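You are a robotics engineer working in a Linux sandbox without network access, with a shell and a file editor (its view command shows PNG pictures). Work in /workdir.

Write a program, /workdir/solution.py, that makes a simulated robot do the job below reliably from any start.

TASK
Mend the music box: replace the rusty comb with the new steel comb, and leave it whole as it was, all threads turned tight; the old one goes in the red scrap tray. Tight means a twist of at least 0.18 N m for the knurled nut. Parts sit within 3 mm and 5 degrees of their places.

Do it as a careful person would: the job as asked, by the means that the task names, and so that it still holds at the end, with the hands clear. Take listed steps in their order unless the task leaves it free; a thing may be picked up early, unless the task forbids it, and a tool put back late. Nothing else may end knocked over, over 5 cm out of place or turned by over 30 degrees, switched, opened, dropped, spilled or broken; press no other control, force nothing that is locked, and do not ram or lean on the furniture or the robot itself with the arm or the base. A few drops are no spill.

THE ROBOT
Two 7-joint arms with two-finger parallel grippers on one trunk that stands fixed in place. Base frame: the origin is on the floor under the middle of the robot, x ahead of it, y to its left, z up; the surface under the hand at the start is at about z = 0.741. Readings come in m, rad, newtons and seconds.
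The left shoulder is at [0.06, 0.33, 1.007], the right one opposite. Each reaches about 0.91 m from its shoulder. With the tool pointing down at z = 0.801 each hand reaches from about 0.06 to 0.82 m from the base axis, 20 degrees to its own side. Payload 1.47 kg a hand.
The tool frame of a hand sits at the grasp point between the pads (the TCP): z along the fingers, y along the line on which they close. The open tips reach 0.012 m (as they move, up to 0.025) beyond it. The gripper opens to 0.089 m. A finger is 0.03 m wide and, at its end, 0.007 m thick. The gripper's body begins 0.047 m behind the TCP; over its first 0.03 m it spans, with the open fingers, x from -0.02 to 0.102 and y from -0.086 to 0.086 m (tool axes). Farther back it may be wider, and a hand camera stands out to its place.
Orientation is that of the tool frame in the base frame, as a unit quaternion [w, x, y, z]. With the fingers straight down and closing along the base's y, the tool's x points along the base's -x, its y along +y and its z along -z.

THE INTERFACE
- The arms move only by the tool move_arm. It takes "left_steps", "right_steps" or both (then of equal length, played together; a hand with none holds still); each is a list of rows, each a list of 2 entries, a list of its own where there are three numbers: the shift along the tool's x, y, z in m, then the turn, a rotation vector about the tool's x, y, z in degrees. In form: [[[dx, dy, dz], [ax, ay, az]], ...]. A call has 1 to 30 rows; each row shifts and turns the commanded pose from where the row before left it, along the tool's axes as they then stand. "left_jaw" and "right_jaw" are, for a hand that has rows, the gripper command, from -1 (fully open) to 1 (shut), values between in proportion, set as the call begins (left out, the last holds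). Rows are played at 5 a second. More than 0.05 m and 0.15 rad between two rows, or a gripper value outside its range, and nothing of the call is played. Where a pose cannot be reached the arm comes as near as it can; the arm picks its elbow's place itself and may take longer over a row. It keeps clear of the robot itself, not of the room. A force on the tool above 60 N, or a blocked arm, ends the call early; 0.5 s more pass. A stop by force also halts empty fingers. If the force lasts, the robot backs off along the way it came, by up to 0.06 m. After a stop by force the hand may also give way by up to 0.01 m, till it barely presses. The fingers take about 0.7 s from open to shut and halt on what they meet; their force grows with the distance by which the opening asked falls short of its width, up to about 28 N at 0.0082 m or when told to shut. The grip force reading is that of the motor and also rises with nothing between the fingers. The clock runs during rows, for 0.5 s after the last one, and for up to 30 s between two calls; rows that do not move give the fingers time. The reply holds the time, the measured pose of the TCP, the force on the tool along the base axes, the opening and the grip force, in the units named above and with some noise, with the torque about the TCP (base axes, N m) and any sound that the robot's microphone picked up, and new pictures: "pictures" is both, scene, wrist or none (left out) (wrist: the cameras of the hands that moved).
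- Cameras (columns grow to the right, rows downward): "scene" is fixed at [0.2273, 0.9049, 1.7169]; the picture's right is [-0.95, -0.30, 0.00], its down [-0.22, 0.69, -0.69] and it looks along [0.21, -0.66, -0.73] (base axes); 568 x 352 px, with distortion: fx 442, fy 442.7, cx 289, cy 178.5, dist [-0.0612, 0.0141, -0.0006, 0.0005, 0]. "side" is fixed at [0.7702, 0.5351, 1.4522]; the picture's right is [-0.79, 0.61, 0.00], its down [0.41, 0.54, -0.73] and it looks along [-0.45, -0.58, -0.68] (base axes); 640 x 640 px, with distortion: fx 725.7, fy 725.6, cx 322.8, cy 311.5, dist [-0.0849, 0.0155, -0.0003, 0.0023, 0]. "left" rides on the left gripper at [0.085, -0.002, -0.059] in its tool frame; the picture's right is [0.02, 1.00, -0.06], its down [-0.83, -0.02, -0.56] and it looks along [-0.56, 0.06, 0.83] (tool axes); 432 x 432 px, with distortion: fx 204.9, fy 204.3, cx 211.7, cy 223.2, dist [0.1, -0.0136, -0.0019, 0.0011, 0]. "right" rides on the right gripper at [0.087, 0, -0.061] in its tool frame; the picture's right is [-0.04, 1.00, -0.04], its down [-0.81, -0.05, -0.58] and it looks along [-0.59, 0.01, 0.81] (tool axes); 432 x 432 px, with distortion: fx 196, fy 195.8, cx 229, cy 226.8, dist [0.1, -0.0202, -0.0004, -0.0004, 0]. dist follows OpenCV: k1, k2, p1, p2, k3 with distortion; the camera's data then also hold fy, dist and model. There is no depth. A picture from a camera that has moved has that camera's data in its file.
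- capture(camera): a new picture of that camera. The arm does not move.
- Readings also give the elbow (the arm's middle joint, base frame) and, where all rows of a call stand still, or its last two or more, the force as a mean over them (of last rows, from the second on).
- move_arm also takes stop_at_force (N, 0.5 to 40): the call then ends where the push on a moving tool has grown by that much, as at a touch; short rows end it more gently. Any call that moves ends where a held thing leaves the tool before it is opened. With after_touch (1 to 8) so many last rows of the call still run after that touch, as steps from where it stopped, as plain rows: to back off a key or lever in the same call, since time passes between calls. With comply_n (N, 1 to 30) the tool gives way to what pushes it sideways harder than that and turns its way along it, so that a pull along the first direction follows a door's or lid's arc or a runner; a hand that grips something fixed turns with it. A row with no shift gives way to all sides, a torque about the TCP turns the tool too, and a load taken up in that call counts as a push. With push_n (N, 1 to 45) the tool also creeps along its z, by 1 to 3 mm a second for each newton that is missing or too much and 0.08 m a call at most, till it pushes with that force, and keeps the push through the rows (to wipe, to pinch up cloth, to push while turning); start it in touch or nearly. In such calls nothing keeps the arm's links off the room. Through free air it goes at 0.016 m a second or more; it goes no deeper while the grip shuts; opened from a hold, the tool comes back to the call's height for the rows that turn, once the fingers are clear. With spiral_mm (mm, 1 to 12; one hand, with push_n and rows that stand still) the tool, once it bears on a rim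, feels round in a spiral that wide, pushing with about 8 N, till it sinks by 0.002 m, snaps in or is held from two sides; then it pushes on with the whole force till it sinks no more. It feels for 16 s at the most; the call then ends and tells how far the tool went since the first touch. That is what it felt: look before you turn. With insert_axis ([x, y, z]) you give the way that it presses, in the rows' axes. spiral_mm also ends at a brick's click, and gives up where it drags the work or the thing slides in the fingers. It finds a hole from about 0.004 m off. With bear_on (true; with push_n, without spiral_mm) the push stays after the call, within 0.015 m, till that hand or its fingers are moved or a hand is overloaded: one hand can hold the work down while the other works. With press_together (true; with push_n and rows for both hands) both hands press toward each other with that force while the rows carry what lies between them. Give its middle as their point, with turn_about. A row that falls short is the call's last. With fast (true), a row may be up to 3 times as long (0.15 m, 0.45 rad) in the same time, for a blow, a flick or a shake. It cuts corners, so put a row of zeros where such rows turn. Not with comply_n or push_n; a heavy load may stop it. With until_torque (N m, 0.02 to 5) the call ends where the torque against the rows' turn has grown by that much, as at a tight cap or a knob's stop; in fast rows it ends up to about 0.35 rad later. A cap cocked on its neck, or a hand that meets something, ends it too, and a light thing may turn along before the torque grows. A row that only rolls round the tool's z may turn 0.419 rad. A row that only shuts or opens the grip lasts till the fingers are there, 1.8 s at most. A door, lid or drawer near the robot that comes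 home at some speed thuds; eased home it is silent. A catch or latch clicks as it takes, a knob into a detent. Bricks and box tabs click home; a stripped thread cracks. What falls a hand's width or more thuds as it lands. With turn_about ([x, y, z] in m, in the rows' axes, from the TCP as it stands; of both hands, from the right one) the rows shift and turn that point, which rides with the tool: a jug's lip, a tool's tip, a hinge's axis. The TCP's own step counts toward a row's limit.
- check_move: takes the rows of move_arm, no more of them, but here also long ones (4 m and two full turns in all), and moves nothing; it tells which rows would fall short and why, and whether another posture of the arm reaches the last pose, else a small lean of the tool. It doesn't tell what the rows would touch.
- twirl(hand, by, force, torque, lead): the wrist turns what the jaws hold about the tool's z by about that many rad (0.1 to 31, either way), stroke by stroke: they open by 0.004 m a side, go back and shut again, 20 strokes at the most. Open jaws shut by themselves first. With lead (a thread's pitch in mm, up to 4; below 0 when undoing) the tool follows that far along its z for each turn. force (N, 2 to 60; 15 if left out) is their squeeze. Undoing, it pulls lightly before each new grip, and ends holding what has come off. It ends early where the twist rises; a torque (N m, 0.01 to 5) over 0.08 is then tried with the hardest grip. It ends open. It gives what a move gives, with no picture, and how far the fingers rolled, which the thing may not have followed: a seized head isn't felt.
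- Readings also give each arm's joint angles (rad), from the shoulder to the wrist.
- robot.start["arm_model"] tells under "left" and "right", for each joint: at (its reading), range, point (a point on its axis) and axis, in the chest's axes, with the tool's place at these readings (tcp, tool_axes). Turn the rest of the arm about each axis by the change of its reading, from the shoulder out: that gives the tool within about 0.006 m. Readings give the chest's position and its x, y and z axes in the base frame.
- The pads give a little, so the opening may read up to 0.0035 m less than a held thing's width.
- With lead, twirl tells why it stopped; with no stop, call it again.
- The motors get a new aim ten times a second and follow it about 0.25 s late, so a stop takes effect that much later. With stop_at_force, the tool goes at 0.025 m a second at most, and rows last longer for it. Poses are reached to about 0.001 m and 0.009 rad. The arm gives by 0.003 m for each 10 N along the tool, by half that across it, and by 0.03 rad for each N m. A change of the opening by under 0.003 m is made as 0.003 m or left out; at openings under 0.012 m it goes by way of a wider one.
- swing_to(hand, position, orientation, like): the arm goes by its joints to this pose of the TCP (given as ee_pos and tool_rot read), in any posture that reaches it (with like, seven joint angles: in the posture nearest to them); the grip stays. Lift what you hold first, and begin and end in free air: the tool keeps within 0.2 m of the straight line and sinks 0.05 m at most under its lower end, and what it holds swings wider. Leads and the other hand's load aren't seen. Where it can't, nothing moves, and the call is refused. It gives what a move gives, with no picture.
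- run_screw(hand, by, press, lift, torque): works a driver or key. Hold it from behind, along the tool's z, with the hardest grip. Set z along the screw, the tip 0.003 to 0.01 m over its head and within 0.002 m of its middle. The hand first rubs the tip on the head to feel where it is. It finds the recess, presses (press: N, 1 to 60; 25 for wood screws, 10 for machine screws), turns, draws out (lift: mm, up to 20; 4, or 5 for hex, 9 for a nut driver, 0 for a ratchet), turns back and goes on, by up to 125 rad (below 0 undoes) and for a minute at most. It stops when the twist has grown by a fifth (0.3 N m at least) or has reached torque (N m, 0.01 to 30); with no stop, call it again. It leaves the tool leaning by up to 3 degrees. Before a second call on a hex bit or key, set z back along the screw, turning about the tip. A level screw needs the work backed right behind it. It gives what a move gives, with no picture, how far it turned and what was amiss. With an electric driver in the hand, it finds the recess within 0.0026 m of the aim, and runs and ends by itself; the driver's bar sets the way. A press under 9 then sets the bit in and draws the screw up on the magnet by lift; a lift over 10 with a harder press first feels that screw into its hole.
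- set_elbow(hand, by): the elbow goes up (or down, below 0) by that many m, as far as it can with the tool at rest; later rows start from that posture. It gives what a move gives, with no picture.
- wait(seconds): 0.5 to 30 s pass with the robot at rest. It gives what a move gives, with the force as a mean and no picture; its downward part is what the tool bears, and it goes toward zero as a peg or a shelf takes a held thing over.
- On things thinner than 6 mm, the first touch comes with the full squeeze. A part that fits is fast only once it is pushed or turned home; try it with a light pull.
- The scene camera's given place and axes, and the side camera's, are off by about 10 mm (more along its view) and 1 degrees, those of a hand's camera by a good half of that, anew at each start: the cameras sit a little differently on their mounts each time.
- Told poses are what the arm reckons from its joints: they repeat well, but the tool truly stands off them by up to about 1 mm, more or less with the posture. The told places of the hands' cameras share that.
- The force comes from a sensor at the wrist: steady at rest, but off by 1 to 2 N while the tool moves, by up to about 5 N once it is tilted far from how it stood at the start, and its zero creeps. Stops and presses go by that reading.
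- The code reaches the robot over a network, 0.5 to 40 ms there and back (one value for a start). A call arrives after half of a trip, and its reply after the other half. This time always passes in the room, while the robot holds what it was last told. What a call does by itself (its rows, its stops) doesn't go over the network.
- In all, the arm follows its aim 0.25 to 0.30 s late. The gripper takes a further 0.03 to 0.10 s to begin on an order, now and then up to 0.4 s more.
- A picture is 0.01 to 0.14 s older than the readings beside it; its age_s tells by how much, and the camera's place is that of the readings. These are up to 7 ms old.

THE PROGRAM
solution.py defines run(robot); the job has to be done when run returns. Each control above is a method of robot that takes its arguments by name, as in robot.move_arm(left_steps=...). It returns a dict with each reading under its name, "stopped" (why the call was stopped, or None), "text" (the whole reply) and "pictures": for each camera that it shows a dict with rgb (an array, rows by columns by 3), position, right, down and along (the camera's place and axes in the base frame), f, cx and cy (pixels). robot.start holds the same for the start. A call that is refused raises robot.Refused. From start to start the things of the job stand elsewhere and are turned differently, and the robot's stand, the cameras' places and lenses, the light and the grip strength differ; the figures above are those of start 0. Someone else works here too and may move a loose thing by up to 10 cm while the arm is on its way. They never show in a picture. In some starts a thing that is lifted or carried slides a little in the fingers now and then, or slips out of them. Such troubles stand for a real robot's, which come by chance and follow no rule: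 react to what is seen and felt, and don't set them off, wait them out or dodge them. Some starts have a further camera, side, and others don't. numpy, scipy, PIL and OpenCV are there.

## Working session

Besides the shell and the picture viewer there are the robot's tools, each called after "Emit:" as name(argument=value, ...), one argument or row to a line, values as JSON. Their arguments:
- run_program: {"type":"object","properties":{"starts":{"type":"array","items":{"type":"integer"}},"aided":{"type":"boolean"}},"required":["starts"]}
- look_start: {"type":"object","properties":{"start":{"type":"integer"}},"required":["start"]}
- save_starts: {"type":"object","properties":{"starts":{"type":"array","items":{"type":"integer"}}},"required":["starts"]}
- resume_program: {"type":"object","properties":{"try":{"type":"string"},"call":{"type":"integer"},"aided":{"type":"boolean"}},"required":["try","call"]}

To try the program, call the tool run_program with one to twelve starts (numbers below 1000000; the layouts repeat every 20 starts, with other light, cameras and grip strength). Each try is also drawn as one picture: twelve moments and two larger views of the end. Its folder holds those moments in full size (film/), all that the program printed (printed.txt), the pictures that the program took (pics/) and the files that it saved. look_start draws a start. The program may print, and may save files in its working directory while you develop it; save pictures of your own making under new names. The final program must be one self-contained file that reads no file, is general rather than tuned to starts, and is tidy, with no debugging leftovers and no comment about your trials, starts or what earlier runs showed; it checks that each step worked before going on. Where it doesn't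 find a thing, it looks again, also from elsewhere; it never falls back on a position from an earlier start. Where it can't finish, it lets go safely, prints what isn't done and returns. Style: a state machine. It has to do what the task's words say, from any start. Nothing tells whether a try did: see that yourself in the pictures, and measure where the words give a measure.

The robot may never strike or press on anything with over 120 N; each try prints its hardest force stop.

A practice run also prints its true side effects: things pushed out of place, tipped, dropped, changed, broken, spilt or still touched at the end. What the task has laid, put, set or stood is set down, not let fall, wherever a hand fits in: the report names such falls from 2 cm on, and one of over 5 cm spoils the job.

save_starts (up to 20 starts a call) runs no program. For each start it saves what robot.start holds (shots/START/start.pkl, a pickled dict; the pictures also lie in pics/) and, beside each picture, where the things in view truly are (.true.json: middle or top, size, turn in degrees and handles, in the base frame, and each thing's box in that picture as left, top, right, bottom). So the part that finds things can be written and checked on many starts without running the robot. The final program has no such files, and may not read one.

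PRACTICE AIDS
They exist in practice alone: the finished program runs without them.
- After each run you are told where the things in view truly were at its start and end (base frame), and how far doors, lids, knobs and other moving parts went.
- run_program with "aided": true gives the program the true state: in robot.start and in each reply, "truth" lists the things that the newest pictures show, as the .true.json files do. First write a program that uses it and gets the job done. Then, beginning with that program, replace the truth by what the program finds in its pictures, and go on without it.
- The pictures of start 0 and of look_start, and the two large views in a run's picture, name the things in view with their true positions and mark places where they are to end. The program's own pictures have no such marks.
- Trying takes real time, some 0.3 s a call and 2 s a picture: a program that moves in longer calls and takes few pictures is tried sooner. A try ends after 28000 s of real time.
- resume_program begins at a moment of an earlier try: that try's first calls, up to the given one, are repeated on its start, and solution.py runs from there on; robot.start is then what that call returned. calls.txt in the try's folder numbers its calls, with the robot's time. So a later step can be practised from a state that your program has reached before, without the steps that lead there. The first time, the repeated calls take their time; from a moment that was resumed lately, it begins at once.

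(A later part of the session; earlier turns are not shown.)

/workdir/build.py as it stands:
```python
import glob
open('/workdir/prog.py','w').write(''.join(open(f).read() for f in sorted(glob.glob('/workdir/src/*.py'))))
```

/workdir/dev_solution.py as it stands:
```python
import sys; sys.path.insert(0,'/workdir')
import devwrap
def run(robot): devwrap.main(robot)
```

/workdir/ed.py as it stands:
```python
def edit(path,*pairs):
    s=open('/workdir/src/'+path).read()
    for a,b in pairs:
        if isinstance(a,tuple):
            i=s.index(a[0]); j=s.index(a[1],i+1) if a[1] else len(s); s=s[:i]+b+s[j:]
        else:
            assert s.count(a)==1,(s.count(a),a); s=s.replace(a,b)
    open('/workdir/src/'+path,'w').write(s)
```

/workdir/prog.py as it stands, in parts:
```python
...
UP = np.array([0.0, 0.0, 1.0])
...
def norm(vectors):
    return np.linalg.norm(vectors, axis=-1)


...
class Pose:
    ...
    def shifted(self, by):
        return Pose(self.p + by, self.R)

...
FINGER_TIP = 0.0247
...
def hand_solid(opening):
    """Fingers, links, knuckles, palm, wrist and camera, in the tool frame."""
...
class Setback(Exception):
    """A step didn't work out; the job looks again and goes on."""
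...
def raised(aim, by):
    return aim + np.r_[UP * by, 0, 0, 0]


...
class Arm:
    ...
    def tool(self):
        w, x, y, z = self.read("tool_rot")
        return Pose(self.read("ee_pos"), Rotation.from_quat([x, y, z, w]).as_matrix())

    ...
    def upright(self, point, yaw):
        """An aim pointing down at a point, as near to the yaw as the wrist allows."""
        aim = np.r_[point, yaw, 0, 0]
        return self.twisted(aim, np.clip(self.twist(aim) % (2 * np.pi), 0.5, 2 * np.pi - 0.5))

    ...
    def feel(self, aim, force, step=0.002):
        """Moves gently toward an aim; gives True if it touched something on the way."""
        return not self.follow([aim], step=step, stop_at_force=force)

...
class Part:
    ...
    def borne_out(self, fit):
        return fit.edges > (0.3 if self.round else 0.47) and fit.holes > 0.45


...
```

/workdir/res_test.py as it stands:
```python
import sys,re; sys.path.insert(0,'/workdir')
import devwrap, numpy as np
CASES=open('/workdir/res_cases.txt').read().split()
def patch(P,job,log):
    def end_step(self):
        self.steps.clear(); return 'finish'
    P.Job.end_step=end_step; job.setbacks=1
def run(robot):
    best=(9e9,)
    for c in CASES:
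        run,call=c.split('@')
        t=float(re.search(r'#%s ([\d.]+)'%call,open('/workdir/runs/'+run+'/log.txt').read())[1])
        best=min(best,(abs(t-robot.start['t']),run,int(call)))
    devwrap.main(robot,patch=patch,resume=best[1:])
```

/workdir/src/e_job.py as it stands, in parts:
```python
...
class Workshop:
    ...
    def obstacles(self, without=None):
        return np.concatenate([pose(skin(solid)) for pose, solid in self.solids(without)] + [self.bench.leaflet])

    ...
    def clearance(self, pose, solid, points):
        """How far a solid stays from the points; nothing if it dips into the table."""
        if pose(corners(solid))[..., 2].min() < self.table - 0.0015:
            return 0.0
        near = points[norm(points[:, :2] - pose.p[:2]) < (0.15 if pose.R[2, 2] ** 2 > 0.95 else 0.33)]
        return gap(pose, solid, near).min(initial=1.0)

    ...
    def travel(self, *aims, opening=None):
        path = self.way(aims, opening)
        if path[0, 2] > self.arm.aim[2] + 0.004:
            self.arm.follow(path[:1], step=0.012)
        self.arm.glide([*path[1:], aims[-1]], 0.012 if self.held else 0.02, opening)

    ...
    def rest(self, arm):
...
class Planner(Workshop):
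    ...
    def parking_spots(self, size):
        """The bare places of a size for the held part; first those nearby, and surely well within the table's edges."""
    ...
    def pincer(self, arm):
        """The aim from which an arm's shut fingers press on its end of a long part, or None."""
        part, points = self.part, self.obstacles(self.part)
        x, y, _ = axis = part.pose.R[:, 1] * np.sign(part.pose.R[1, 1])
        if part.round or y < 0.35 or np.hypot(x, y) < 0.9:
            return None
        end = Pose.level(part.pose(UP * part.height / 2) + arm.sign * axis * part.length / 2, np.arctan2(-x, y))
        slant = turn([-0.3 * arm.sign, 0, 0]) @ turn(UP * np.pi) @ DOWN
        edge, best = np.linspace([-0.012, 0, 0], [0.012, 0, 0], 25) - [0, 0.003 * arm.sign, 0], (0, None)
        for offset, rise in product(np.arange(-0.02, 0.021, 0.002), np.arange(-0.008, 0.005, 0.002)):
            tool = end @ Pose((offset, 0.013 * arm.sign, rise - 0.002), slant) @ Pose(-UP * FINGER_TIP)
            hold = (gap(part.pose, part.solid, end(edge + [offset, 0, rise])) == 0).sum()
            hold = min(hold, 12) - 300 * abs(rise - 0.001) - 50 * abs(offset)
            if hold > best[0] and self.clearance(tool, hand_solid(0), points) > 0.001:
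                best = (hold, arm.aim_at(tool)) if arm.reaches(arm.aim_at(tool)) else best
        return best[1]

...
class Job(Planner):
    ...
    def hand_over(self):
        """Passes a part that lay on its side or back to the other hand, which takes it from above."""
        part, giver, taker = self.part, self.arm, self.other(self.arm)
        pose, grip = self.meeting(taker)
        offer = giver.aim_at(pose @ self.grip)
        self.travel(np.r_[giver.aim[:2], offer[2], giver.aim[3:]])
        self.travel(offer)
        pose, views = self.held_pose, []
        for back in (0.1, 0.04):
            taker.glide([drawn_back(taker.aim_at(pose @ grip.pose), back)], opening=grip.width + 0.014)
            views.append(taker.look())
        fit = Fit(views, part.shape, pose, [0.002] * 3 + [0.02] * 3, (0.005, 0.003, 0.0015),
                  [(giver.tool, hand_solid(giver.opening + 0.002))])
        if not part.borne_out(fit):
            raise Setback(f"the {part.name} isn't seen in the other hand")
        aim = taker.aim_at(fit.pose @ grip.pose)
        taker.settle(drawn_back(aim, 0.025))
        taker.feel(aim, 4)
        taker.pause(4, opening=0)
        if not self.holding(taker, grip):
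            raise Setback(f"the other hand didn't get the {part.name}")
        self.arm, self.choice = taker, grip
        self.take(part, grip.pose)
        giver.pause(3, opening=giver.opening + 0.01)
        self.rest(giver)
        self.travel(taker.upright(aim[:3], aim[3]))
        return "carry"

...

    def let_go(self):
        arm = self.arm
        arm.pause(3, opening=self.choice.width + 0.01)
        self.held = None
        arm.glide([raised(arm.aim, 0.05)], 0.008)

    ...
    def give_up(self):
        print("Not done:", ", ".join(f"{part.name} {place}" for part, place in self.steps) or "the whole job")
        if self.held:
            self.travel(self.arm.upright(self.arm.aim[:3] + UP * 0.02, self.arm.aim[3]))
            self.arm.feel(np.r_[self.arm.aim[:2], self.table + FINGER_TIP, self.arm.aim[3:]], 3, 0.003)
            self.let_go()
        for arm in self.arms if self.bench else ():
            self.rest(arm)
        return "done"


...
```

```bash
cd /workdir && sed -n 895,935p runs/034_start183/log.txt | cut -c1-290
```

```text
STATE found call 554 t 1789.9 [([0.467, 0.041, 0.818], 115.0, 141)] grip [ 11.4 -37.  -10. ]
STATE locate call 554 t 1789.9 [([0.467, 0.041, 0.818], 115.0, 141)] grip [ 11.4 -37.  -10. ]
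   #555 1804.8 move_ l n25 {'left_jaw': -0.5335905054817456} p [0.4773, 0.0536, 0.8883] F [-0.6, 1.0, -0.3] T [-0.14, -0.06, 0.05] w 0.0683 j [ 0.3  0.6  0.4 -0.4]  
STATE grasp call 555 t 1804.8 [([0.467, 0.041, 0.818], 115.0, 141)] grip [ 11.4 -37.  -10. ]
   #556 1805.6 move_ l n1 {} p [0.4763, 0.0531, 0.8883] F [-0.3, 0.8, 0.0] T [-0.11, -0.03, 0.06] w 0.0683 j [ 0.3  0.6  0.4 -0.4]  
   #557 1808.6 move_ l n12 {'stop_at_force': 5} p [0.459, 0.0663, 0.8474] F [-0.2, 1.4, -0.3] T [-0.18, -0.01, 0.09] w 0.0683 j [ 0.3  0.6  0.4 -0.4]  
   #558 1810.1 move_ l n4 {'left_jaw': 1.0} p [0.4593, 0.0663, 0.8474] F [1.46, 1.24, -0.45] T [-0.07, -0.03, 0.01] w 0.0556 j [ 0.3  0.6  0.4 -0.4]  
STATE lift call 558 t 1810.1 [([0.467, 0.04, 0.818], 115.0, 141)] grip [ 11.4 -37.  -10. ]
   #559 1812.5 move_ l n24 {'stop_at_force': 12} p [0.4607, 0.0667, 0.865] F [2.0, 1.5, -3.7] T [-0.08, -0.13, 0.24] w 0.0556 j [ 0.3  0.6  0.4 -0.4] stopped in row 9 (left hand): the force on the tool changed by as much as was asked; the commanded pose now lies on the row's line, as far a
   #560 1813.7 move_ l n3 {} p [0.4606, 0.0668, 0.8649] F [2.32, 1.3, -3.66] T [-0.08, -0.15, 0.26] w 0.0556 j [ 0.3  0.6  0.4 -0.4]  
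   #561 1814.4 move_ l n1 {} p [0.4606, 0.0668, 0.8649] F [2.4, 1.4, -3.6] T [-0.09, -0.15, 0.27] w 0.0556 j [ 0.3  0.6  0.4 -0.4]  
   #562 1818.7 move_ l n18 {'stop_at_force': 12} p [0.4596, 0.0655, 0.9183] F [-0.5, 1.1, -4.9] T [0.01, -0.03, 0.06] w 0.0551 j [ 0.3  0.5  0.4 -0.4]  
STATE carry call 562 t 1818.7 [([0.462, 0.043, 0.88], 107.0, 122)] grip [ 11.4 -37.  -10. ]
NOTE hand_over
STATE hand_over call 562 t 1818.7 [([0.462, 0.043, 0.88], 107.0, 122)] grip [ 11.4 -37.  -10. ]
   #563 1820.0 move_ l n2 {} p [0.4591, 0.0657, 0.9283] F [-0.6, 1.0, -4.6] T [0.01, -0.07, 0.05] w 0.0551 j [ 0.3  0.5  0.4 -0.4]  
   #564 1826.7 move_ l n30 {} p [0.4109, 0.018, 0.9285] F [-0.9, 0.7, -5.2] T [-0.07, 0.14, 0.14] w 0.0551 j [ 0.   0.   0.3 -0.6]  
   #565 1828.7 move_ l n7 {} p [0.4009, 0.0085, 0.9281] F [-0.9, 0.7, -4.9] T [-0.01, 0.17, 0.14] w 0.0551 j [-0.   0.2  0.3 -0.6]  
   #566 1835.2 move_ r n30 {'right_jaw': 0.250903996043663} p [0.4474, -0.1279, 0.9399] F [-0.7, 0.3, 0.2] T [-0.08, 0.0, -0.08] w 0.0327 j [-0.2  0.2  0.1 -0.6]  
   #567 1836.0 move_ r n1 {'pictures': 'wrist'} p [0.4473, -0.1283, 0.9403] F [-0.84, 0.47, 0.3] T [-0.1, -0.01, -0.1] w 0.0327 j [-0.2  0.2  0.1 -0.6]  
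      view 567 aim [ 0.4473 -0.1281  0.9402 -3.5148  1.4465  0.0835] err [-0.  -0.2  0.1  2.5 -0.4 -0.8] twist model 2.92 true 2.56
   #568 1837.2 move_ r n3 {'right_jaw': 0.250903996043663} p [0.4431, -0.0693, 0.9338] F [-0.7, 0.7, 0.4] T [-0.13, -0.01, -0.07] w 0.0327 j [-0.1  0.2  0.2 -0.6]  
   #569 1837.9 move_ r n1 {'pictures': 'wrist'} p [0.443, -0.0696, 0.9339] F [-0.7, 0.53, 0.3] T [-0.1, -0.01, -0.09] w 0.0327 j [-0.1  0.2  0.2 -0.6]  
      view 569 aim [ 0.4434 -0.0692  0.9335 -3.5105  1.4404  0.0834] err [-0.4 -0.4  0.4 -0.8 -0.2 -1.4] twist model 2.92 true 2.55
      fit [567, 569] n89 h2 [0.4438 0.0048 0.924 ] yaw -90.5 tilt 82.4 d [ 3.9  4.7 -0.4] e 0.13 h 0.50
SAY hand_over: the steel comb isn't seen in the other hand
STATE recover call 569 t 1837.9 [([0.432, -0.018, 0.91], 154.0, 69)] grip [ 11.4 -37.  -10. ]
   #570 1839.5 move_ r n3 {'right_jaw': 0.04044943820224711} p [0.4431, -0.0696, 0.9338] F [-0.69, 0.48, 0.3] T [-0.1, -0.01, -0.07] w 0.0429 j [-0.1  0.2  0.2 -0.6]  
   #571 1841.3 move_ r n6 {} p [0.4464, -0.1193, 0.94] F [-0.9, 0.5, 0.2] T [-0.08, 0.0, -0.11] w 0.0429 j [-0.2  0.2  0.1 -0.6]  
   #572 1847.9 move_ r n30 {} p [0.3414, -0.3332, 1.0163] F [-0.7, 0.4, -0.4] T [-0.05, -0.08, -0.02] w 0.0429 j [-0.3 -0.6 -0.  -1.9]  
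   #573 1851.1 move_ r n13 {} p [0.2994, -0.4198, 1.0463] F [-0.8, 0.2, 0.0] T [-0.05, -0.1, 0.01] w 0.0429 j [-0.2 -0.8 -0.1 -2.5]  
   #574 1852.0 set_e r n0 {'hand': 'right', 'by': 0.3} p [0.2995, -0.4197, 1.0463] F [-0.7, 0.2, 0.0] T [-0.04, -0.09, 0.01] w 0.0429 j [-0.2 -0.8 -0.1 -2.5]  ['right hand out of reach, approached as far as the arm can: row 1']
   #575 1852.9 move_ l n2 {} p [0.4006, 0.0083, 0.9284] F [-1.13, 0.17, -5.15] T [-0.06, 0.16, 0.18] w 0.0551 j [-0.   0.2  0.3 -0.6]  
STATE carry call 575 t 1852.9 [([0.432, -0.018, 0.91], 154.0, 69)] grip [ 11.4 -37.  -10. ]
NOTE hand_over
STATE hand_over call 575 t 1852.9 [([0.432, -0.018, 0.91], 154.0, 69)] grip [ 11.4 -37.  -10. ]
   #576 1854.2 move_ l n2 {} p [0.4006, 0.0084, 0.9273] F [-1.0, 0.3, -5.5] T [-0.1, 0.17, 0.17] w 0.0551 j [-0.   0.2  0.3 -0.7]  
   #577 1855.2 move_ l n2 {} p [0.4004, 0.0082, 0.9269] F [-0.7, 1.2, -5.4] T [-0.09, 0.17, 0.11] w 0.0551 j [-0.   0.2  0.3 -0.7]  
   #578 1861.8 move_ r n30 {'right_jaw': 0.250903996043663} p [0.446, -0.1279, 0.9417] F [-0.7, 0.4, 0.3] T [-0.1, 0.0, -0.08] w 0.0327 j [-0.2  0.2  0.1 -0.6]  
   #579 1862.5 move_ r n1 {'pictures': 'wrist'} p [0.4456, -0.1282, 0.9416] F [-0.81, 0.31, 0.3] T [-0.09, 0.0, -0.08] w 0.0327 j [-0.2  0.2  0.1 -0.6]  
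      view 579 aim [ 0.446  -0.1282  0.9415 -3.4756  1.4441  0.0754] err [-0.4  0.   0.1 -3.8 -0.8 -2. ] twist model 2.87 true 2.52
```

```bash
cd /workdir && grep -c "isn't seen in the other" runs/0[23]*/log.txt | grep -v ":0"; grep -c "NOTE hand_over" runs/0[23]*/log.txt | awk -F: '{s+=$2} END {print s}'; cat > /tmp/e1.py <<'EOF'
import sys; sys.path.insert(0,'/workdir')
from ed import edit
edit('e_job.py',
('''        for offset, rise in product(np.arange(-0.02, 0.021, 0.002), np.arange(-0.008, 0.005, 0.002)):
''','''        for sag, offset, rise in product((0, 0.005), np.arange(-0.02, 0.021, 0.002), np.arange(-0.008, 0.005, 0.002)):
'''),
('''- 50 * abs(offset)
            if hold > best[0] and self.clearance(tool, hand_solid(0), points) > 0.001:''','''- 50 * abs(offset) - 1000 * sag
            if hold > best[0] and self.clearance(tool.shifted(UP * sag), hand_solid(0), points) > 0.001:'''),
('''        if not part.borne_out(fit):
            raise Setback(f"the {part.name} isn't seen in the other hand")
''','''        if not part.borne_out(fit):
            self.rest(taker)
            self.lay_down()
            raise Setback(f"the {part.name} isn't seen in the other hand")
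'''),
('''    def let_go(self):
''','''    def lay_down(self):
        """Lays the held part on a bare place, however it sits in the fingers."""
        part, arm, points = self.held, self.arm, self.obstacles()
        aims = (arm.upright(spot + UP * FINGER_TIP, arm.aim[3]) for size in (0.09, 0.05, 0.02)
                for spot in self.parking_spots(size) if norm((points - spot)[:, :2]).min() > size + 0.02)
        aim = next(filter(arm.reaches, aims))
        self.travel(raised(aim, 0.13))
        arm.feel(aim, 3, 0.003)
        part.pose, part.sure, part.fallen = self.held_pose, False, True
        self.let_go()

    def let_go(self):
'''),
('''            self.travel(self.arm.upright(self.arm.aim[:3] + UP * 0.02, self.arm.aim[3]))
            self.arm.feel(np.r_[self.arm.aim[:2], self.table + FINGER_TIP, self.arm.aim[3:]], 3, 0.003)
            self.let_go()
''','''            self.lay_down()
'''))
EOF
python3 /tmp/e1.py && python3 build.py; cat t35.py; grep -n "STATE\|SAY\|NOTE" runs/034_start186/log.txt | sed -n '/drop/,$p' | cut -c1-150 | head -20
```

```text
runs/023_start13/log.txt:1
runs/034_start183/log.txt:10
85
from insp import *
for a in sys.argv[1:]:
    run,c=a.split('@'); j=job_of(dict(run='033:'+run,save=int(c))); p=j.part; o=[]
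    for arm in j.arms:
        aim=j.pincer(arm); o.append(None if aim is None else (j.box.inside(drawn_back(aim,-FINGER_TIP)[:3])/j.scale*1e3).round())
    print(a,'s%.2f'%j.scale,(j.box.inside(p.pose(UP*p.height/2))/j.scale*1e3).round(),*o)
254:NOTE drop clamp bar [ 7. 24. 96.]
256:SAY carry: D
257:STATE recover call 165 t 741.0 [([0.312, 0.092, 0.786], -89.0, 173)] grip [ 0.2 -1.4 28.8]
261:STATE search_box call 168 t 745.2 [([0.312, 0.092, 0.786], -89.0, 173)] grip [ 0.2 -1.4 28.8]
281:NOTE hunt6 [29 31 55] t0 c0.77 e0.40 off 1 t173
291:NOTE hunt12 [28 31 55] t180 c0.39 e0.41 off 1 t173
292:STATE found call 186 t 789.3 [([0.312, 0.092, 0.786], -89.0, 173)] grip [ 0.2 -1.4 28.8]
293:STATE locate call 186 t 789.3 [([0.312, 0.092, 0.786], -89.0, 173)] grip [ 0.2 -1.4 28.8]
294:NOTE push
295:STATE push call 186 t 789.3 [([0.312, 0.092, 0.786], -89.0, 173)] grip [ 0.2 -1.4 28.8]
296:SAY push: the clamp bar can't be reached
297:STATE recover call 186 t 789.3 [([0.312, 0.092, 0.786], -89.0, 173)] grip [ 0.2 -1.4 28.8]
305:STATE search_box call 193 t 826.3 [([0.312, 0.092, 0.786], -89.0, 173)] grip [ 0.2 -1.4 28.8]
326:NOTE hunt6 [28 31 55] t180 c0.77 e0.39 off 1 t173
336:NOTE hunt12 [28 31 55] t180 c0.39 e0.40 off 2 t173
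337:STATE found call 212 t 873.8 [([0.312, 0.092, 0.786], -89.0, 173)] grip [ 0.2 -1.4 28.8]
338:STATE locate call 212 t 873.8 [([0.312, 0.092, 0.786], -89.0, 173)] grip [ 0.2 -1.4 28.8]
339:NOTE push
340:STATE push call 212 t 873.8 [([0.312, 0.092, 0.786], -89.0, 173)] grip [ 0.2 -1.4 28.8]
341:SAY push: the clamp bar can't be reached
```

```bash
cd /workdir && cat > /tmp/e1.py <<'EOF'
import sys; sys.path.insert(0,'/workdir')
from ed import edit
edit('e_job.py',
('''        aims = (arm.upright(spot + UP * FINGER_TIP, arm.aim[3]) for size in (0.09, 0.05, 0.02)
                for spot in self.parking_spots(size) if norm((points - spot)[:, :2]).min() > size + 0.02)
        aim = next(filter(arm.reaches, aims))
''','''        spots = [spot for size in (0.09, 0.05) for spot in self.parking_spots(size)
                 if norm((points - spot)[:, :2]).min() > size + 0.02]
        aims = [arm.upright([*spot[:2], self.table + FINGER_TIP], arm.aim[3]) for spot in (*spots, arm.aim)]
        aim = next(filter(arm.reaches, aims), aims[-1])
'''))
EOF
python3 /tmp/e1.py && python3 build.py; sed -i "s/'033:'+run/run/" t35.py; python3 t35.py 034:186@186; echo "034_start186@186 034_start183@562" > res_cases.txt; cp res_test.py solution.py; grep -n "^ *\(186\|562\)\b" runs/034_start186/calls.txt runs/034_start183/calls.txt | cut -c1-200
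```

```text
034:186@186 s0.97 [29. 32. 57.] [24. 97. 55.] [ 26. -34.  55.]
runs/034_start186/calls.txt:186:186 789.3 s move_arm
runs/034_start183/calls.txt:186:186 765.1 s move_arm
runs/034_start183/calls.txt:562:562 1818.7 s move_arm
```

Emit:
resume_program(
  try="034_start186",
  call=186,
  aided=true,
)

```text
start 186: the program ran to its end; ended at 1062 s after 94 calls; force stops 0; side effects: none; picture: runs/035_start186/film.png
truly, at the start (base frame, m): cylinder music box middle [0.313, 0.06, 0.772], turned -91.0 degrees; steel comb middle [0.498, 0.06, 0.736], turned -15.0 degrees; brass clamp bar middle [0.284, 0.06, 0.798], turned -91.0 degrees; knurled nut middle [0.284, 0.093, 0.81], turned -91.0 degrees; knurled nut middle [0.283, 0.027, 0.811], turned 157.0 degrees; rusty comb middle [0.3, 0.06, 0.788], turned -91.0 degrees; red scrap tray top [0.401, -0.296, 0.734], turned -102.0 degrees; red scrap tray middle [0.401, -0.296, 0.742], turned -102.0 degrees; leaflet middle [0.719, 0.0, 0.863], turned -103.0 degrees
truly, at the end (base frame, m): 
he clamp bar had to be lifted clear|The music box is mended.
```

Emit:
resume_program(
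  try="034_start183",
  call=562,
  aided=true,
)

```text
start 183: the program ran to its end; ended at 2175 s after 123 calls; force stops 0; side effects: none; picture: runs/036_start183/film.png
truly, at the start (base frame, m): cylinder music box middle [0.485, 0.034, 0.791], turned -88.0 degrees; steel comb middle [0.565, 0.326, 0.751], turned -80.0 degrees; brass clamp bar middle [0.452, 0.033, 0.819], turned -88.0 degrees; knurled nut middle [0.451, 0.07, 0.833], turned 161.0 degrees; knurled nut middle [0.454, -0.003, 0.833], turned -88.0 degrees; rusty comb middle [0.47, 0.034, 0.808], turned -88.0 degrees; red scrap tray top [0.417, -0.309, 0.748], turned -83.0 degrees; red scrap tray middle [0.417, -0.309, 0.755], turned -83.0 degrees; leaflet middle [0.73, -0.026, 0.876], turned -93.0 degrees
truly, at the end (base frame, m): cylinder music box middle [0.482, 0.033, 0.791], turned -89.0 degrees; steel comb middle [0.468, 0.033, 0.808], turned -89.0 degrees; brass clamp bar middle [0.446, 0.349, 0.749], turned -33.0 degrees; knurled nut middle [0.445, 0.275, 0.753], turned 17.0 degrees; knurled nut middle [0.505, 0.244, 0.753], turned -151.0 degrees; rusty comb middle [0.424, -0.309, 0.755], turned -83.0 degrees; red scrap tray top [0.417, -0.309, 0.748], turned -83.0 degrees; red scrap tray middle [0.417, -0.309, 0.755], turned -83.0 degrees
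d): the held thing left the tool; t|The music box is mended.
```

```bash
cd /workdir && grep "SAY\|NOTE\|STATE rec" runs/035_start186/log.txt | cut -c1-130; echo; grep "SAY\|NOTE\|STATE rec" runs/036_start183/log.txt | cut -c1-130
```

```text
STATE recover call 186 t 0 [] grip [ 0.2 -1.4 28.8]
NOTE hunt6 [28 31 55] t0 c0.79 e0.42 off 1 t173
NOTE hunt12 [28 31 55] t0 c0.39 e0.41 off 1 t173
NOTE pinch
SAY pinch: the clamp bar had to be lifted clear
STATE recover call 224 t 902.2 [([0.419, -0.124, 0.739], -87.0, 172)] grip [ -4.1 -62.3  27.2]
NOTE hunt6 [ 0  0 59] t174 c0.00 e0.39 off 237 t172
NOTE hunt12 [-1  0 59] t6 c0.00 e0.37 off 237 t172
NOTE hunt12 [ 140 -185    3] t180 c0.64 e0.26 off 6 t172
SAY The music box is mended.

NOTE hand_over
SAY hand_over: the steel comb isn't seen in the other hand
STATE recover call 579 t 1871.3 [([0.527, 0.469, 0.751], -175.0, 180)] grip [ 11.4 -37.  -10. ]
NOTE hunt6 [ 84 427   7] t180 c0.26 e0.13 off 9 t180
NOTE hunt6 [ 83 436   6] t180 c1.30 e0.40 off 1 t180
NOTE hand_over
SAY carry: stopped in row 19 (right hand): the held thing left the tool; the commanded pose is now the measured one
STATE recover call 626 t 2015.3 [([0.348, -0.066, 0.751], 89.0, 0)] grip [ 0.   0.  29.7]
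NOTE hunt6 [-103  -96    5] t0 c1.02 e0.34 off 1 t0
NOTE hunt12 [-103  -97    5] t0 c1.19 e0.41 off 1 t0
NOTE rise 0.1
SAY The music box is mended.
```

```bash
cd /workdir && cp dev_solution.py solution.py && df -h /workdir | tail -1 && du -sh runs
```

```text
/dev/vda        252G   13G   69G  16% /
12G	runs
```

Emit:
run_program(
  starts=[200,201,202,203,204,205,206,207,208,209,210,211],
)

```text
start 200: the program ran to its end; ended at 1523 s after 434 calls; force stops 0; side effects: none; picture: runs/037_start200/film.png
truly, at the start (base frame, m): cylinder music box middle [0.435, 0.052, 0.787], turned -74.0 degrees; steel comb middle [0.318, 0.243, 0.747], turned -75.0 degrees; brass clamp bar middle [0.405, 0.044, 0.815], turned -74.0 degrees; knurled nut middle [0.395, 0.078, 0.829], turned 66.0 degrees; knurled nut middle [0.415, 0.009, 0.83], turned -101.0 degrees; rusty comb middle [0.421, 0.048, 0.803], turned -74.0 degrees; red scrap tray top [0.442, -0.266, 0.745], turned -87.0 degrees; red scrap tray middle [0.442, -0.266, 0.751], turned -87.0 degrees; leaflet middle [0.713, -0.015, 0.87], turned -103.0 degrees
truly, at the end (base frame, m): cylinder music box middle [0.435, 0.052, 0.787], turned -74.0 degrees; steel comb middle [0.421, 0.048, 0.803], turned -74.0 degrees; brass clamp bar middle [0.405, 0.043, 0.815], turned -74.0 degrees; knurled nut middle [0.394, 0.078, 0.828], turned -156.0 degrees; knurled nut middle [0.414, 0.009, 0.828], turned -20.0 degrees; rusty comb middle [0.447, -0.267, 0.751], turned -87.0 degrees; red scrap tray top [0.442, -0.266, 0.745], turned -87.0 degrees; red scrap tray middle [0.442, -0.266, 0.751], turned -87.0 degrees; grooved post middle [0.321, -0.787, 0.783], turned -91.0 degrees
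): the held thing left the tool; th|The music box is mended.

start 201: the program ran to its end; ended at 1532 s after 412 calls; force stops 0; side effects: none; picture: runs/037_start201/film.png
truly, at the start (base frame, m): cylinder music box middle [0.357, 0.003, 0.785], turned -106.0 degrees; steel comb middle [0.541, 0.128, 0.748], turned 25.0 degrees; brass clamp bar middle [0.328, 0.011, 0.811], turned -106.0 degrees; knurled nut middle [0.338, 0.044, 0.826], turned 168.0 degrees; knurled nut middle [0.319, -0.021, 0.824], turned -106.0 degrees; rusty comb middle [0.344, 0.007, 0.801], turned -106.0 degrees; red scrap tray top [0.436, -0.254, 0.746], turned -98.0 degrees; red scrap tray middle [0.436, -0.254, 0.753], turned -98.0 degrees; leaflet middle [0.738, -0.007, 0.884], turned -99.0 degrees
truly, at the end (base frame, m): cylinder music box middle [0.356, 0.003, 0.785], turned -107.0 degrees; steel comb middle [0.343, 0.007, 0.801], turned -107.0 degrees; brass clamp bar middle [0.328, 0.012, 0.811], turned -107.0 degrees; knurled nut middle [0.337, 0.045, 0.824], turned -16.0 degrees; knurled nut middle [0.318, -0.021, 0.824], turned 170.0 degrees; rusty comb middle [0.443, -0.256, 0.752], turned -98.0 degrees; red scrap tray top [0.436, -0.254, 0.746], turned -98.0 degrees; red scrap tray middle [0.436, -0.254, 0.753], turned -98.0 degrees
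The music box is mended.

start 202: the program ran to its end; ended at 1566 s after 411 calls; force stops 0; side effects: none; picture: runs/037_start202/film.png
truly, at the start (base frame, m): cylinder music box middle [0.547, -0.004, 0.789], turned -60.0 degrees; steel comb middle [0.526, 0.273, 0.753], turned 34.0 degrees; brass clamp bar middle [0.522, -0.018, 0.813], turned -60.0 degrees; knurled nut middle [0.507, 0.009, 0.825], turned 150.0 degrees; knurled nut middle [0.538, -0.046, 0.825], turned -60.0 degrees; rusty comb middle [0.536, -0.011, 0.803], turned -60.0 degrees; red scrap tray top [0.586, -0.297, 0.751], turned -71.0 degrees; red scrap tray middle [0.586, -0.297, 0.758], turned -71.0 degrees; leaflet middle [0.785, 0.054, 0.89], turned -82.0 degrees
truly, at the end (base frame, m): cylinder music box middle [0.547, -0.004, 0.789], turned -60.0 degrees; steel comb middle [0.536, -0.011, 0.803], turned -61.0 degrees; brass clamp bar middle [0.523, -0.019, 0.813], turned -60.0 degrees; knurled nut middle [0.506, 0.01, 0.825], turned 50.0 degrees; knurled nut middle [0.538, -0.046, 0.825], turned 5.0 degrees; rusty comb middle [0.591, -0.295, 0.757], turned -71.0 degrees; red scrap tray top [0.586, -0.297, 0.751], turned -71.0 degrees; red scrap tray middle [0.586, -0.297, 0.758], turned -71.0 degrees
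The music box is mended.

start 203: the program ran to its end; ended at 1592 s after 411 calls; force stops 0; side effects: none; picture: runs/037_start203/film.png
truly, at the start (base frame, m): cylinder music box middle [0.485, 0.035, 0.791], turned -88.0 degrees; steel comb middle [0.565, 0.326, 0.751], turned -80.0 degrees; brass clamp bar middle [0.452, 0.033, 0.819], turned -88.0 degrees; knurled nut middle [0.451, 0.07, 0.833], turned 161.0 degrees; knurled nut middle [0.454, -0.003, 0.833], turned -88.0 degrees; rusty comb middle [0.47, 0.034, 0.808], turned -88.0 degrees; red scrap tray top [0.418, -0.309, 0.748], turned -83.0 degrees; red scrap tray middle [0.418, -0.309, 0.755], turned -83.0 degrees; leaflet middle [0.73, -0.026, 0.876], turned -93.0 degrees
truly, at the end (base frame, m): cylinder music box middle [0.484, 0.035, 0.791], turned -88.0 degrees; steel comb middle [0.47, 0.034, 0.808], turned -88.0 degrees; brass clamp bar middle [0.453, 0.033, 0.819], turned -88.0 degrees; knurled nut middle [0.451, 0.07, 0.833], turned -132.0 degrees; knurled nut middle [0.453, -0.003, 0.833], turned -140.0 degrees; rusty comb middle [0.423, -0.308, 0.755], turned -83.0 degrees; red scrap tray top [0.418, -0.309, 0.748], turned -83.0 degrees; red scrap tray middle [0.418, -0.309, 0.755], turned -83.0 degrees
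 lies where the right nut was to go|The music box is mended.

start 204: the program ran to its end; ended at 1766 s after 517 calls; force stops 0; side effects: none; picture: runs/037_start204/film.png
truly, at the start (base frame, m): cylinder music box middle [0.395, 0.055, 0.782], turned -57.0 degrees; steel comb middle [0.409, 0.325, 0.743], turned 84.0 degrees; brass clamp bar middle [0.369, 0.038, 0.808], turned -57.0 degrees; knurled nut middle [0.35, 0.067, 0.822], turned -179.0 degrees; knurled nut middle [0.388, 0.008, 0.821], turned -57.0 degrees; rusty comb middle [0.383, 0.047, 0.798], turned -57.0 degrees; red scrap tray top [0.432, -0.21, 0.741], turned -104.0 degrees; red scrap tray middle [0.432, -0.21, 0.747], turned -104.0 degrees; leaflet middle [0.678, 0.174, 0.872], turned -94.0 degrees
truly, at the end (base frame, m): cylinder music box middle [0.394, 0.055, 0.782], turned -57.0 degrees; steel comb middle [0.382, 0.047, 0.798], turned -58.0 degrees; brass clamp bar middle [0.367, 0.038, 0.808], turned -58.0 degrees; knurled nut middle [0.349, 0.068, 0.821], turned -111.0 degrees; knurled nut middle [0.386, 0.009, 0.821], turned -119.0 degrees; rusty comb middle [0.437, -0.212, 0.747], turned -104.0 degrees; red scrap tray top [0.432, -0.21, 0.741], turned -104.0 degrees; red scrap tray middle [0.432, -0.21, 0.747], turned -104.0 degrees; grooved post middle [0.311, -0.726, 0.781], turned -134.0 degrees; grooved post middle [0.485, -0.69, 0.781], turned -138.0 degrees
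teel comb isn't between the fingers|The music box is mended.

start 205: the program ran to its end; ended at 1480 s after 411 calls; force stops 0; side effects: none; picture: runs/037_start205/film.png
truly, at the start (base frame, m): cylinder music box middle [0.417, -0.021, 0.783], turned -25.0 degrees; steel comb middle [0.462, 0.202, 0.743], turned 179.0 degrees; brass clamp bar middle [0.404, -0.05, 0.811], turned -25.0 degrees; knurled nut middle [0.372, -0.035, 0.824], turned -25.0 degrees; knurled nut middle [0.437, -0.065, 0.824], turned -25.0 degrees; rusty comb middle [0.411, -0.035, 0.799], turned -25.0 degrees; red scrap tray top [0.452, -0.303, 0.741], turned -95.0 degrees; red scrap tray middle [0.452, -0.303, 0.748], turned -95.0 degrees; leaflet middle [0.684, 0.052, 0.86], turned -89.0 degrees
truly, at the end (base frame, m): cylinder music box middle [0.417, -0.021, 0.783], turned -25.0 degrees; steel comb middle [0.411, -0.034, 0.799], turned -25.0 degrees; brass clamp bar middle [0.403, -0.049, 0.81], turned -25.0 degrees; knurled nut middle [0.371, -0.035, 0.824], turned 138.0 degrees; knurled nut middle [0.436, -0.065, 0.824], turned 83.0 degrees; rusty comb middle [0.456, -0.303, 0.747], turned -95.0 degrees; red scrap tray top [0.452, -0.303, 0.741], turned -95.0 degrees; red scrap tray middle [0.452, -0.303, 0.748], turned -95.0 degrees
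The music box is mended.

start 206: the program ran to its end; ended at 1602 s after 441 calls; force stops 0; side effects: none; picture: runs/037_start206/film.png
truly, at the start (base frame, m): cylinder music box middle [0.313, 0.06, 0.772], turned -91.0 degrees; steel comb middle [0.498, 0.06, 0.736], turned -15.0 degrees; brass clamp bar middle [0.284, 0.06, 0.798], turned -91.0 degrees; knurled nut middle [0.284, 0.093, 0.81], turned -91.0 degrees; knurled nut middle [0.283, 0.027, 0.811], turned 157.0 degrees; rusty comb middle [0.3, 0.06, 0.788], turned -91.0 degrees; red scrap tray top [0.401, -0.296, 0.734], turned -102.0 degrees; red scrap tray middle [0.401, -0.296, 0.742], turned -102.0 degrees; leaflet middle [0.719, 0.0, 0.863], turned -103.0 degrees
truly, at the end (base frame, m): cylinder music box middle [0.313, 0.061, 0.772], turned -91.0 degrees; steel comb middle [0.3, 0.062, 0.788], turned -91.0 degrees; brass clamp bar middle [0.284, 0.061, 0.798], turned -91.0 degrees; knurled nut middle [0.284, 0.095, 0.81], turned -63.0 degrees; knurled nut middle [0.283, 0.028, 0.81], turned -5.0 degrees; rusty comb middle [0.408, -0.296, 0.74], turned -102.0 degrees; red scrap tray top [0.402, -0.296, 0.734], turned -102.0 degrees; red scrap tray middle [0.402, -0.296, 0.742], turned -102.0 degrees
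 the held thing left the tool; the |The music box is mended.

start 207: the program ran to its end; ended at 1251 s after 367 calls; force stops 0; side effects: none; picture: runs/037_start207/film.png
truly, at the start (base frame, m): cylinder music box middle [0.442, 0.107, 0.785], turned -69.0 degrees; steel comb middle [0.596, 0.231, 0.746], turned -72.0 degrees; brass clamp bar middle [0.413, 0.096, 0.812], turned -69.0 degrees; knurled nut middle [0.4, 0.129, 0.826], turned 131.0 degrees; knurled nut middle [0.425, 0.063, 0.824], turned -69.0 degrees; rusty comb middle [0.428, 0.102, 0.801], turned -69.0 degrees; red scrap tray top [0.55, -0.194, 0.744], turned -97.0 degrees; red scrap tray middle [0.55, -0.194, 0.75], turned -97.0 degrees
truly, at the end (base frame, m): cylinder music box middle [0.441, 0.107, 0.785], turned -70.0 degrees; steel comb middle [0.427, 0.102, 0.801], turned -69.0 degrees; brass clamp bar middle [0.412, 0.096, 0.812], turned -70.0 degrees; knurled nut middle [0.4, 0.129, 0.824], turned 11.0 degrees; knurled nut middle [0.424, 0.064, 0.824], turned 2.0 degrees; rusty comb middle [0.554, -0.195, 0.75], turned -96.0 degrees; red scrap tray top [0.55, -0.194, 0.744], turned -97.0 degrees; red scrap tray middle [0.55, -0.194, 0.75], turned -97.0 degrees
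The music box is mended.

start 208: the program ran to its end; ended at 1745 s after 441 calls; force stops 0; side effects: none; picture: runs/037_start208/film.png
truly, at the start (base frame, m): cylinder music box middle [0.417, 0.135, 0.793], turned -94.0 degrees; steel comb middle [0.592, 0.121, 0.754], turned 56.0 degrees; brass clamp bar middle [0.386, 0.137, 0.821], turned -94.0 degrees; knurled nut middle [0.388, 0.173, 0.834], turned -94.0 degrees; knurled nut middle [0.383, 0.102, 0.835], turned 70.0 degrees; rusty comb middle [0.403, 0.136, 0.81], turned -94.0 degrees; red scrap tray top [0.477, -0.158, 0.751], turned -106.0 degrees; red scrap tray middle [0.477, -0.158, 0.758], turned -106.0 degrees
truly, at the end (base frame, m): cylinder music box middle [0.417, 0.135, 0.793], turned -94.0 degrees; steel comb middle [0.402, 0.136, 0.81], turned -93.0 degrees; brass clamp bar middle [0.386, 0.137, 0.82], turned -94.0 degrees; knurled nut middle [0.388, 0.173, 0.834], turned -5.0 degrees; knurled nut middle [0.383, 0.102, 0.834], turned 163.0 degrees; rusty comb middle [0.483, -0.16, 0.758], turned -106.0 degrees; red scrap tray top [0.477, -0.158, 0.751], turned -106.0 degrees; grooved post middle [0.401, -0.716, 0.792], turned -88.0 degrees; grooved post middle [0.476, -0.714, 0.792], turned -93.0 degrees; red scrap tray middle [0.477, -0.158, 0.758], turned -106.0 degrees
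The music box is mended.

start 209: the program ran to its end; ended at 1402 s after 410 calls; force stops 0; side effects: none; picture: runs/037_start209/film.png
truly, at the start (base frame, m): cylinder music box middle [0.555, -0.046, 0.782], turned -95.0 degrees; steel comb middle [0.458, 0.195, 0.742], turned -134.0 degrees; brass clamp bar middle [0.523, -0.043, 0.809], turned -95.0 degrees; knurled nut middle [0.526, -0.007, 0.824], turned -81.0 degrees; knurled nut middle [0.52, -0.079, 0.823], turned -95.0 degrees; rusty comb middle [0.54, -0.045, 0.798], turned -95.0 degrees; red scrap tray top [0.46, -0.305, 0.739], turned -85.0 degrees; red scrap tray middle [0.46, -0.305, 0.746], turned -85.0 degrees; round polish tin middle [0.744, -0.471, 0.75], turned -101.0 degrees; leaflet middle [0.818, 0.061, 0.874], turned -87.0 degrees
truly, at the end (base frame, m): cylinder music box middle [0.555, -0.046, 0.782], turned -95.0 degrees; steel comb middle [0.541, -0.045, 0.798], turned -95.0 degrees; brass clamp bar middle [0.523, -0.044, 0.809], turned -95.0 degrees; knurled nut middle [0.526, -0.007, 0.823], turned -116.0 degrees; knurled nut middle [0.52, -0.079, 0.823], turned 91.0 degrees; rusty comb middle [0.463, -0.304, 0.746], turned -85.0 degrees; red scrap tray top [0.46, -0.305, 0.739], turned -85.0 degrees; red scrap tray middle [0.46, -0.305, 0.746], turned -85.0 degrees
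: the steel comb isn't where it was|The music box is mended.

start 210: the program ran to its end; ended at 1402 s after 386 calls; force stops 0; side effects: none; picture: runs/037_start210/film.png
truly, at the start (base frame, m): cylinder music box middle [0.562, -0.005, 0.775], turned -88.0 degrees; steel comb middle [0.606, 0.284, 0.739], turned -92.0 degrees; brass clamp bar middle [0.533, -0.006, 0.801], turned -88.0 degrees; knurled nut middle [0.532, 0.027, 0.813], turned -1.0 degrees; knurled nut middle [0.535, -0.039, 0.813], turned -88.0 degrees; rusty comb middle [0.549, -0.006, 0.79], turned -88.0 degrees; red scrap tray top [0.521, -0.295, 0.737], turned -84.0 degrees; red scrap tray middle [0.521, -0.295, 0.745], turned -84.0 degrees
truly, at the end (base frame, m): cylinder music box middle [0.562, -0.004, 0.775], turned -88.0 degrees; steel comb middle [0.549, -0.005, 0.79], turned -88.0 degrees; brass clamp bar middle [0.533, -0.005, 0.801], turned -88.0 degrees; knurled nut middle [0.531, 0.028, 0.813], turned -86.0 degrees; knurled nut middle [0.534, -0.038, 0.813], turned 18.0 degrees; rusty comb middle [0.525, -0.297, 0.743], turned -85.0 degrees; red scrap tray top [0.521, -0.295, 0.737], turned -84.0 degrees; red scrap tray middle [0.521, -0.295, 0.745], turned -84.0 degrees
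The music box is mended.

start 211: the program ran to its end; ended at 1606 s after 416 calls; force stops 0; side effects: none; picture: runs/037_start211/film.png
truly, at the start (base frame, m): cylinder music box middle [0.552, -0.121, 0.785], turned -138.0 degrees; steel comb middle [0.457, 0.284, 0.746], turned 121.0 degrees; brass clamp bar middle [0.531, -0.098, 0.812], turned -138.0 degrees; knurled nut middle [0.557, -0.074, 0.825], turned -138.0 degrees; knurled nut middle [0.505, -0.122, 0.826], turned 74.0 degrees; rusty comb middle [0.543, -0.11, 0.801], turned -138.0 degrees; red scrap tray top [0.58, -0.355, 0.744], turned -90.0 degrees; red scrap tray middle [0.58, -0.355, 0.751], turned -90.0 degrees
truly, at the end (base frame, m): cylinder music box middle [0.552, -0.12, 0.785], turned -138.0 degrees; steel comb middle [0.542, -0.11, 0.801], turned -138.0 degrees; brass clamp bar middle [0.53, -0.098, 0.812], turned -138.0 degrees; knurled nut middle [0.557, -0.073, 0.824], turned 5.0 degrees; knurled nut middle [0.505, -0.121, 0.824], turned 57.0 degrees; rusty comb middle [0.585, -0.356, 0.75], turned -90.0 degrees; red scrap tray top [0.58, -0.355, 0.744], turned -90.0 degrees; red scrap tray middle [0.58, -0.355, 0.751], turned -90.0 degrees
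The music box is mended.
```

```bash
cd /workdir; cp prog.py v5_prog.py; for s in 200 201 202 203 204 205 206 207 208 209 210 211; do echo "== $s"; grep "SAY.*:\|NOTE" runs/037_start$s/log.txt | cut -c1-110 | sed 's/NOTE //; s/SAY //' | tr '\n' '|'; echo; done
```

```text
== 200
rise -6.8|rise -0.2|rise 0.0|rise 0.2|carry: stopped in row 21 (left hand): the held thing left the tool; the commanded pose is now the measured|hunt6 [  1 159   7] t0 c0.45 e0.16 None|hunt12 [  2 160   7] t0 c0.49 e0.14 None|rise 0.1|
== 201
rise 1.0|rise 0.5|rise 0.7|rise 0.2|rise 0.4|
== 202
rise 0.7|rise -0.1|rise -0.1|rise -0.2|rise -0.2|
== 203
rise -6.1|set_aside: something lies where the right nut was to go|rise -0.2|rise 0.1|rise 0.0|rise 0.0|
== 204
rise -1.9|set_aside: something lies where the clamp bar was to go|grasp: the steel comb isn't between the fingers|grope True 4|rise 0.1|grope True 13|rise -0.1|grope True 1|rise -0.0|rise -0.2|
== 205
rise 5.4|rise 0.1|grope True 3|rise -0.1|rise -0.3|rise -0.3|
== 206
rise 1.9|rise 0.3|rise 0.1|lift: stopped in row 6 (left hand): the held thing left the tool; the commanded pose is now the measured o|hunt6 [ 82 229   7] t0 c0.00 e0.13 None|hunt12 [ 83 230   6] t0 c0.34 e0.17 None|rise 0.1|rise 0.2|
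== 207
rise -7.9|rise 0.2|rise 0.2|rise 0.2|rise 0.2|
== 208
rise 3.8|rise 0.1|rise 0.1|rise -0.0|grope True 1|rise -0.0|
== 209
rise -9.4|locate: the steel comb isn't where it was|rise -0.2|rise -0.3|rise 0.1|rise -0.2|
== 210
rise -4.6|rise 0.4|rise 0.1|rise -0.0|rise 0.2|
== 211
rise -0.4|rise 0.0|rise -0.0|rise 0.0|rise -0.2|
```

```bash
cd /workdir && for s in 200 201 202 203 204 205 206 207 208 209 210 211; do echo -n "$s: "; grep "twirl.*torque'" runs/037_start$s/log.txt | sed 's/.*j \[[^]]*\]//' | cut -c1-75 | grep -v "^  \[" | tr '\n' '|'; echo; done; ls runs/037_start200; cat runs/037_start200/printed.txt | tail -5
```

```text
200:  the twist at the wrist rose to the torque asked for ['fingers rolled: 13.2| the twist at the wrist rose to the torque asked for ['fingers rolled: 13.3|
201:  the twist at the wrist rose to the torque asked for ['fingers rolled: 12.8| the twist at the wrist rose to the torque asked for ['fingers rolled: 12.8|
202:  the twist at the wrist rose to the torque asked for ['fingers rolled: 1.78| the twist at the wrist rose to the torque asked for ['fingers rolled: 0.69|
203:  the twist at the wrist rose to the torque asked for ['fingers rolled: 11.5| the twist at the wrist rose to the torque asked for ['fingers rolled: 11.4|
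204:  the twist at the wrist rose to the torque asked for ['fingers rolled: 12.0| the twist at the wrist rose to the torque asked for ['fingers rolled: 12.0|
205:  the twist at the wrist rose to the torque asked for ['fingers rolled: 4.17| the twist at the wrist rose to the torque asked for ['fingers rolled: 4.04|
206:  the twist at the wrist rose to the torque asked for ['fingers rolled: 12.8| the twist at the wrist rose to the torque asked for ['fingers rolled: 12.8|
207:  the twist at the wrist rose to the torque asked for ['fingers rolled: 4.53| the twist at the wrist rose to the torque asked for ['fingers rolled: 4.71|
208:  the twist at the wrist rose to the torque asked for ['fingers rolled: 3.29| the twist at the wrist rose to the torque asked for ['fingers rolled: 3.12|
209:  the twist at the wrist rose to the torque asked for ['fingers rolled: 6.94| the twist at the wrist rose to the torque asked for ['fingers rolled: 6.94|
210:  the twist at the wrist rose to the torque asked for ['fingers rolled: 7.12| the twist at the wrist rose to the torque asked for ['fingers rolled: 7.22|
211:  the twist at the wrist rose to the torque asked for ['fingers rolled: 2.40| the twist at the wrist rose to the torque asked for ['fingers rolled: 2.67|
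__pycache__
calls.txt
film
film.png
log.txt
pics
printed.txt
prog_used.py
saves.pkl00
saves.pkl01
saves.pkl02
saves.pkl03
solution.py
views.pkl00
views.pkl01
views.pkl02
): the held thing left the tool; th|The music box is mended.
```

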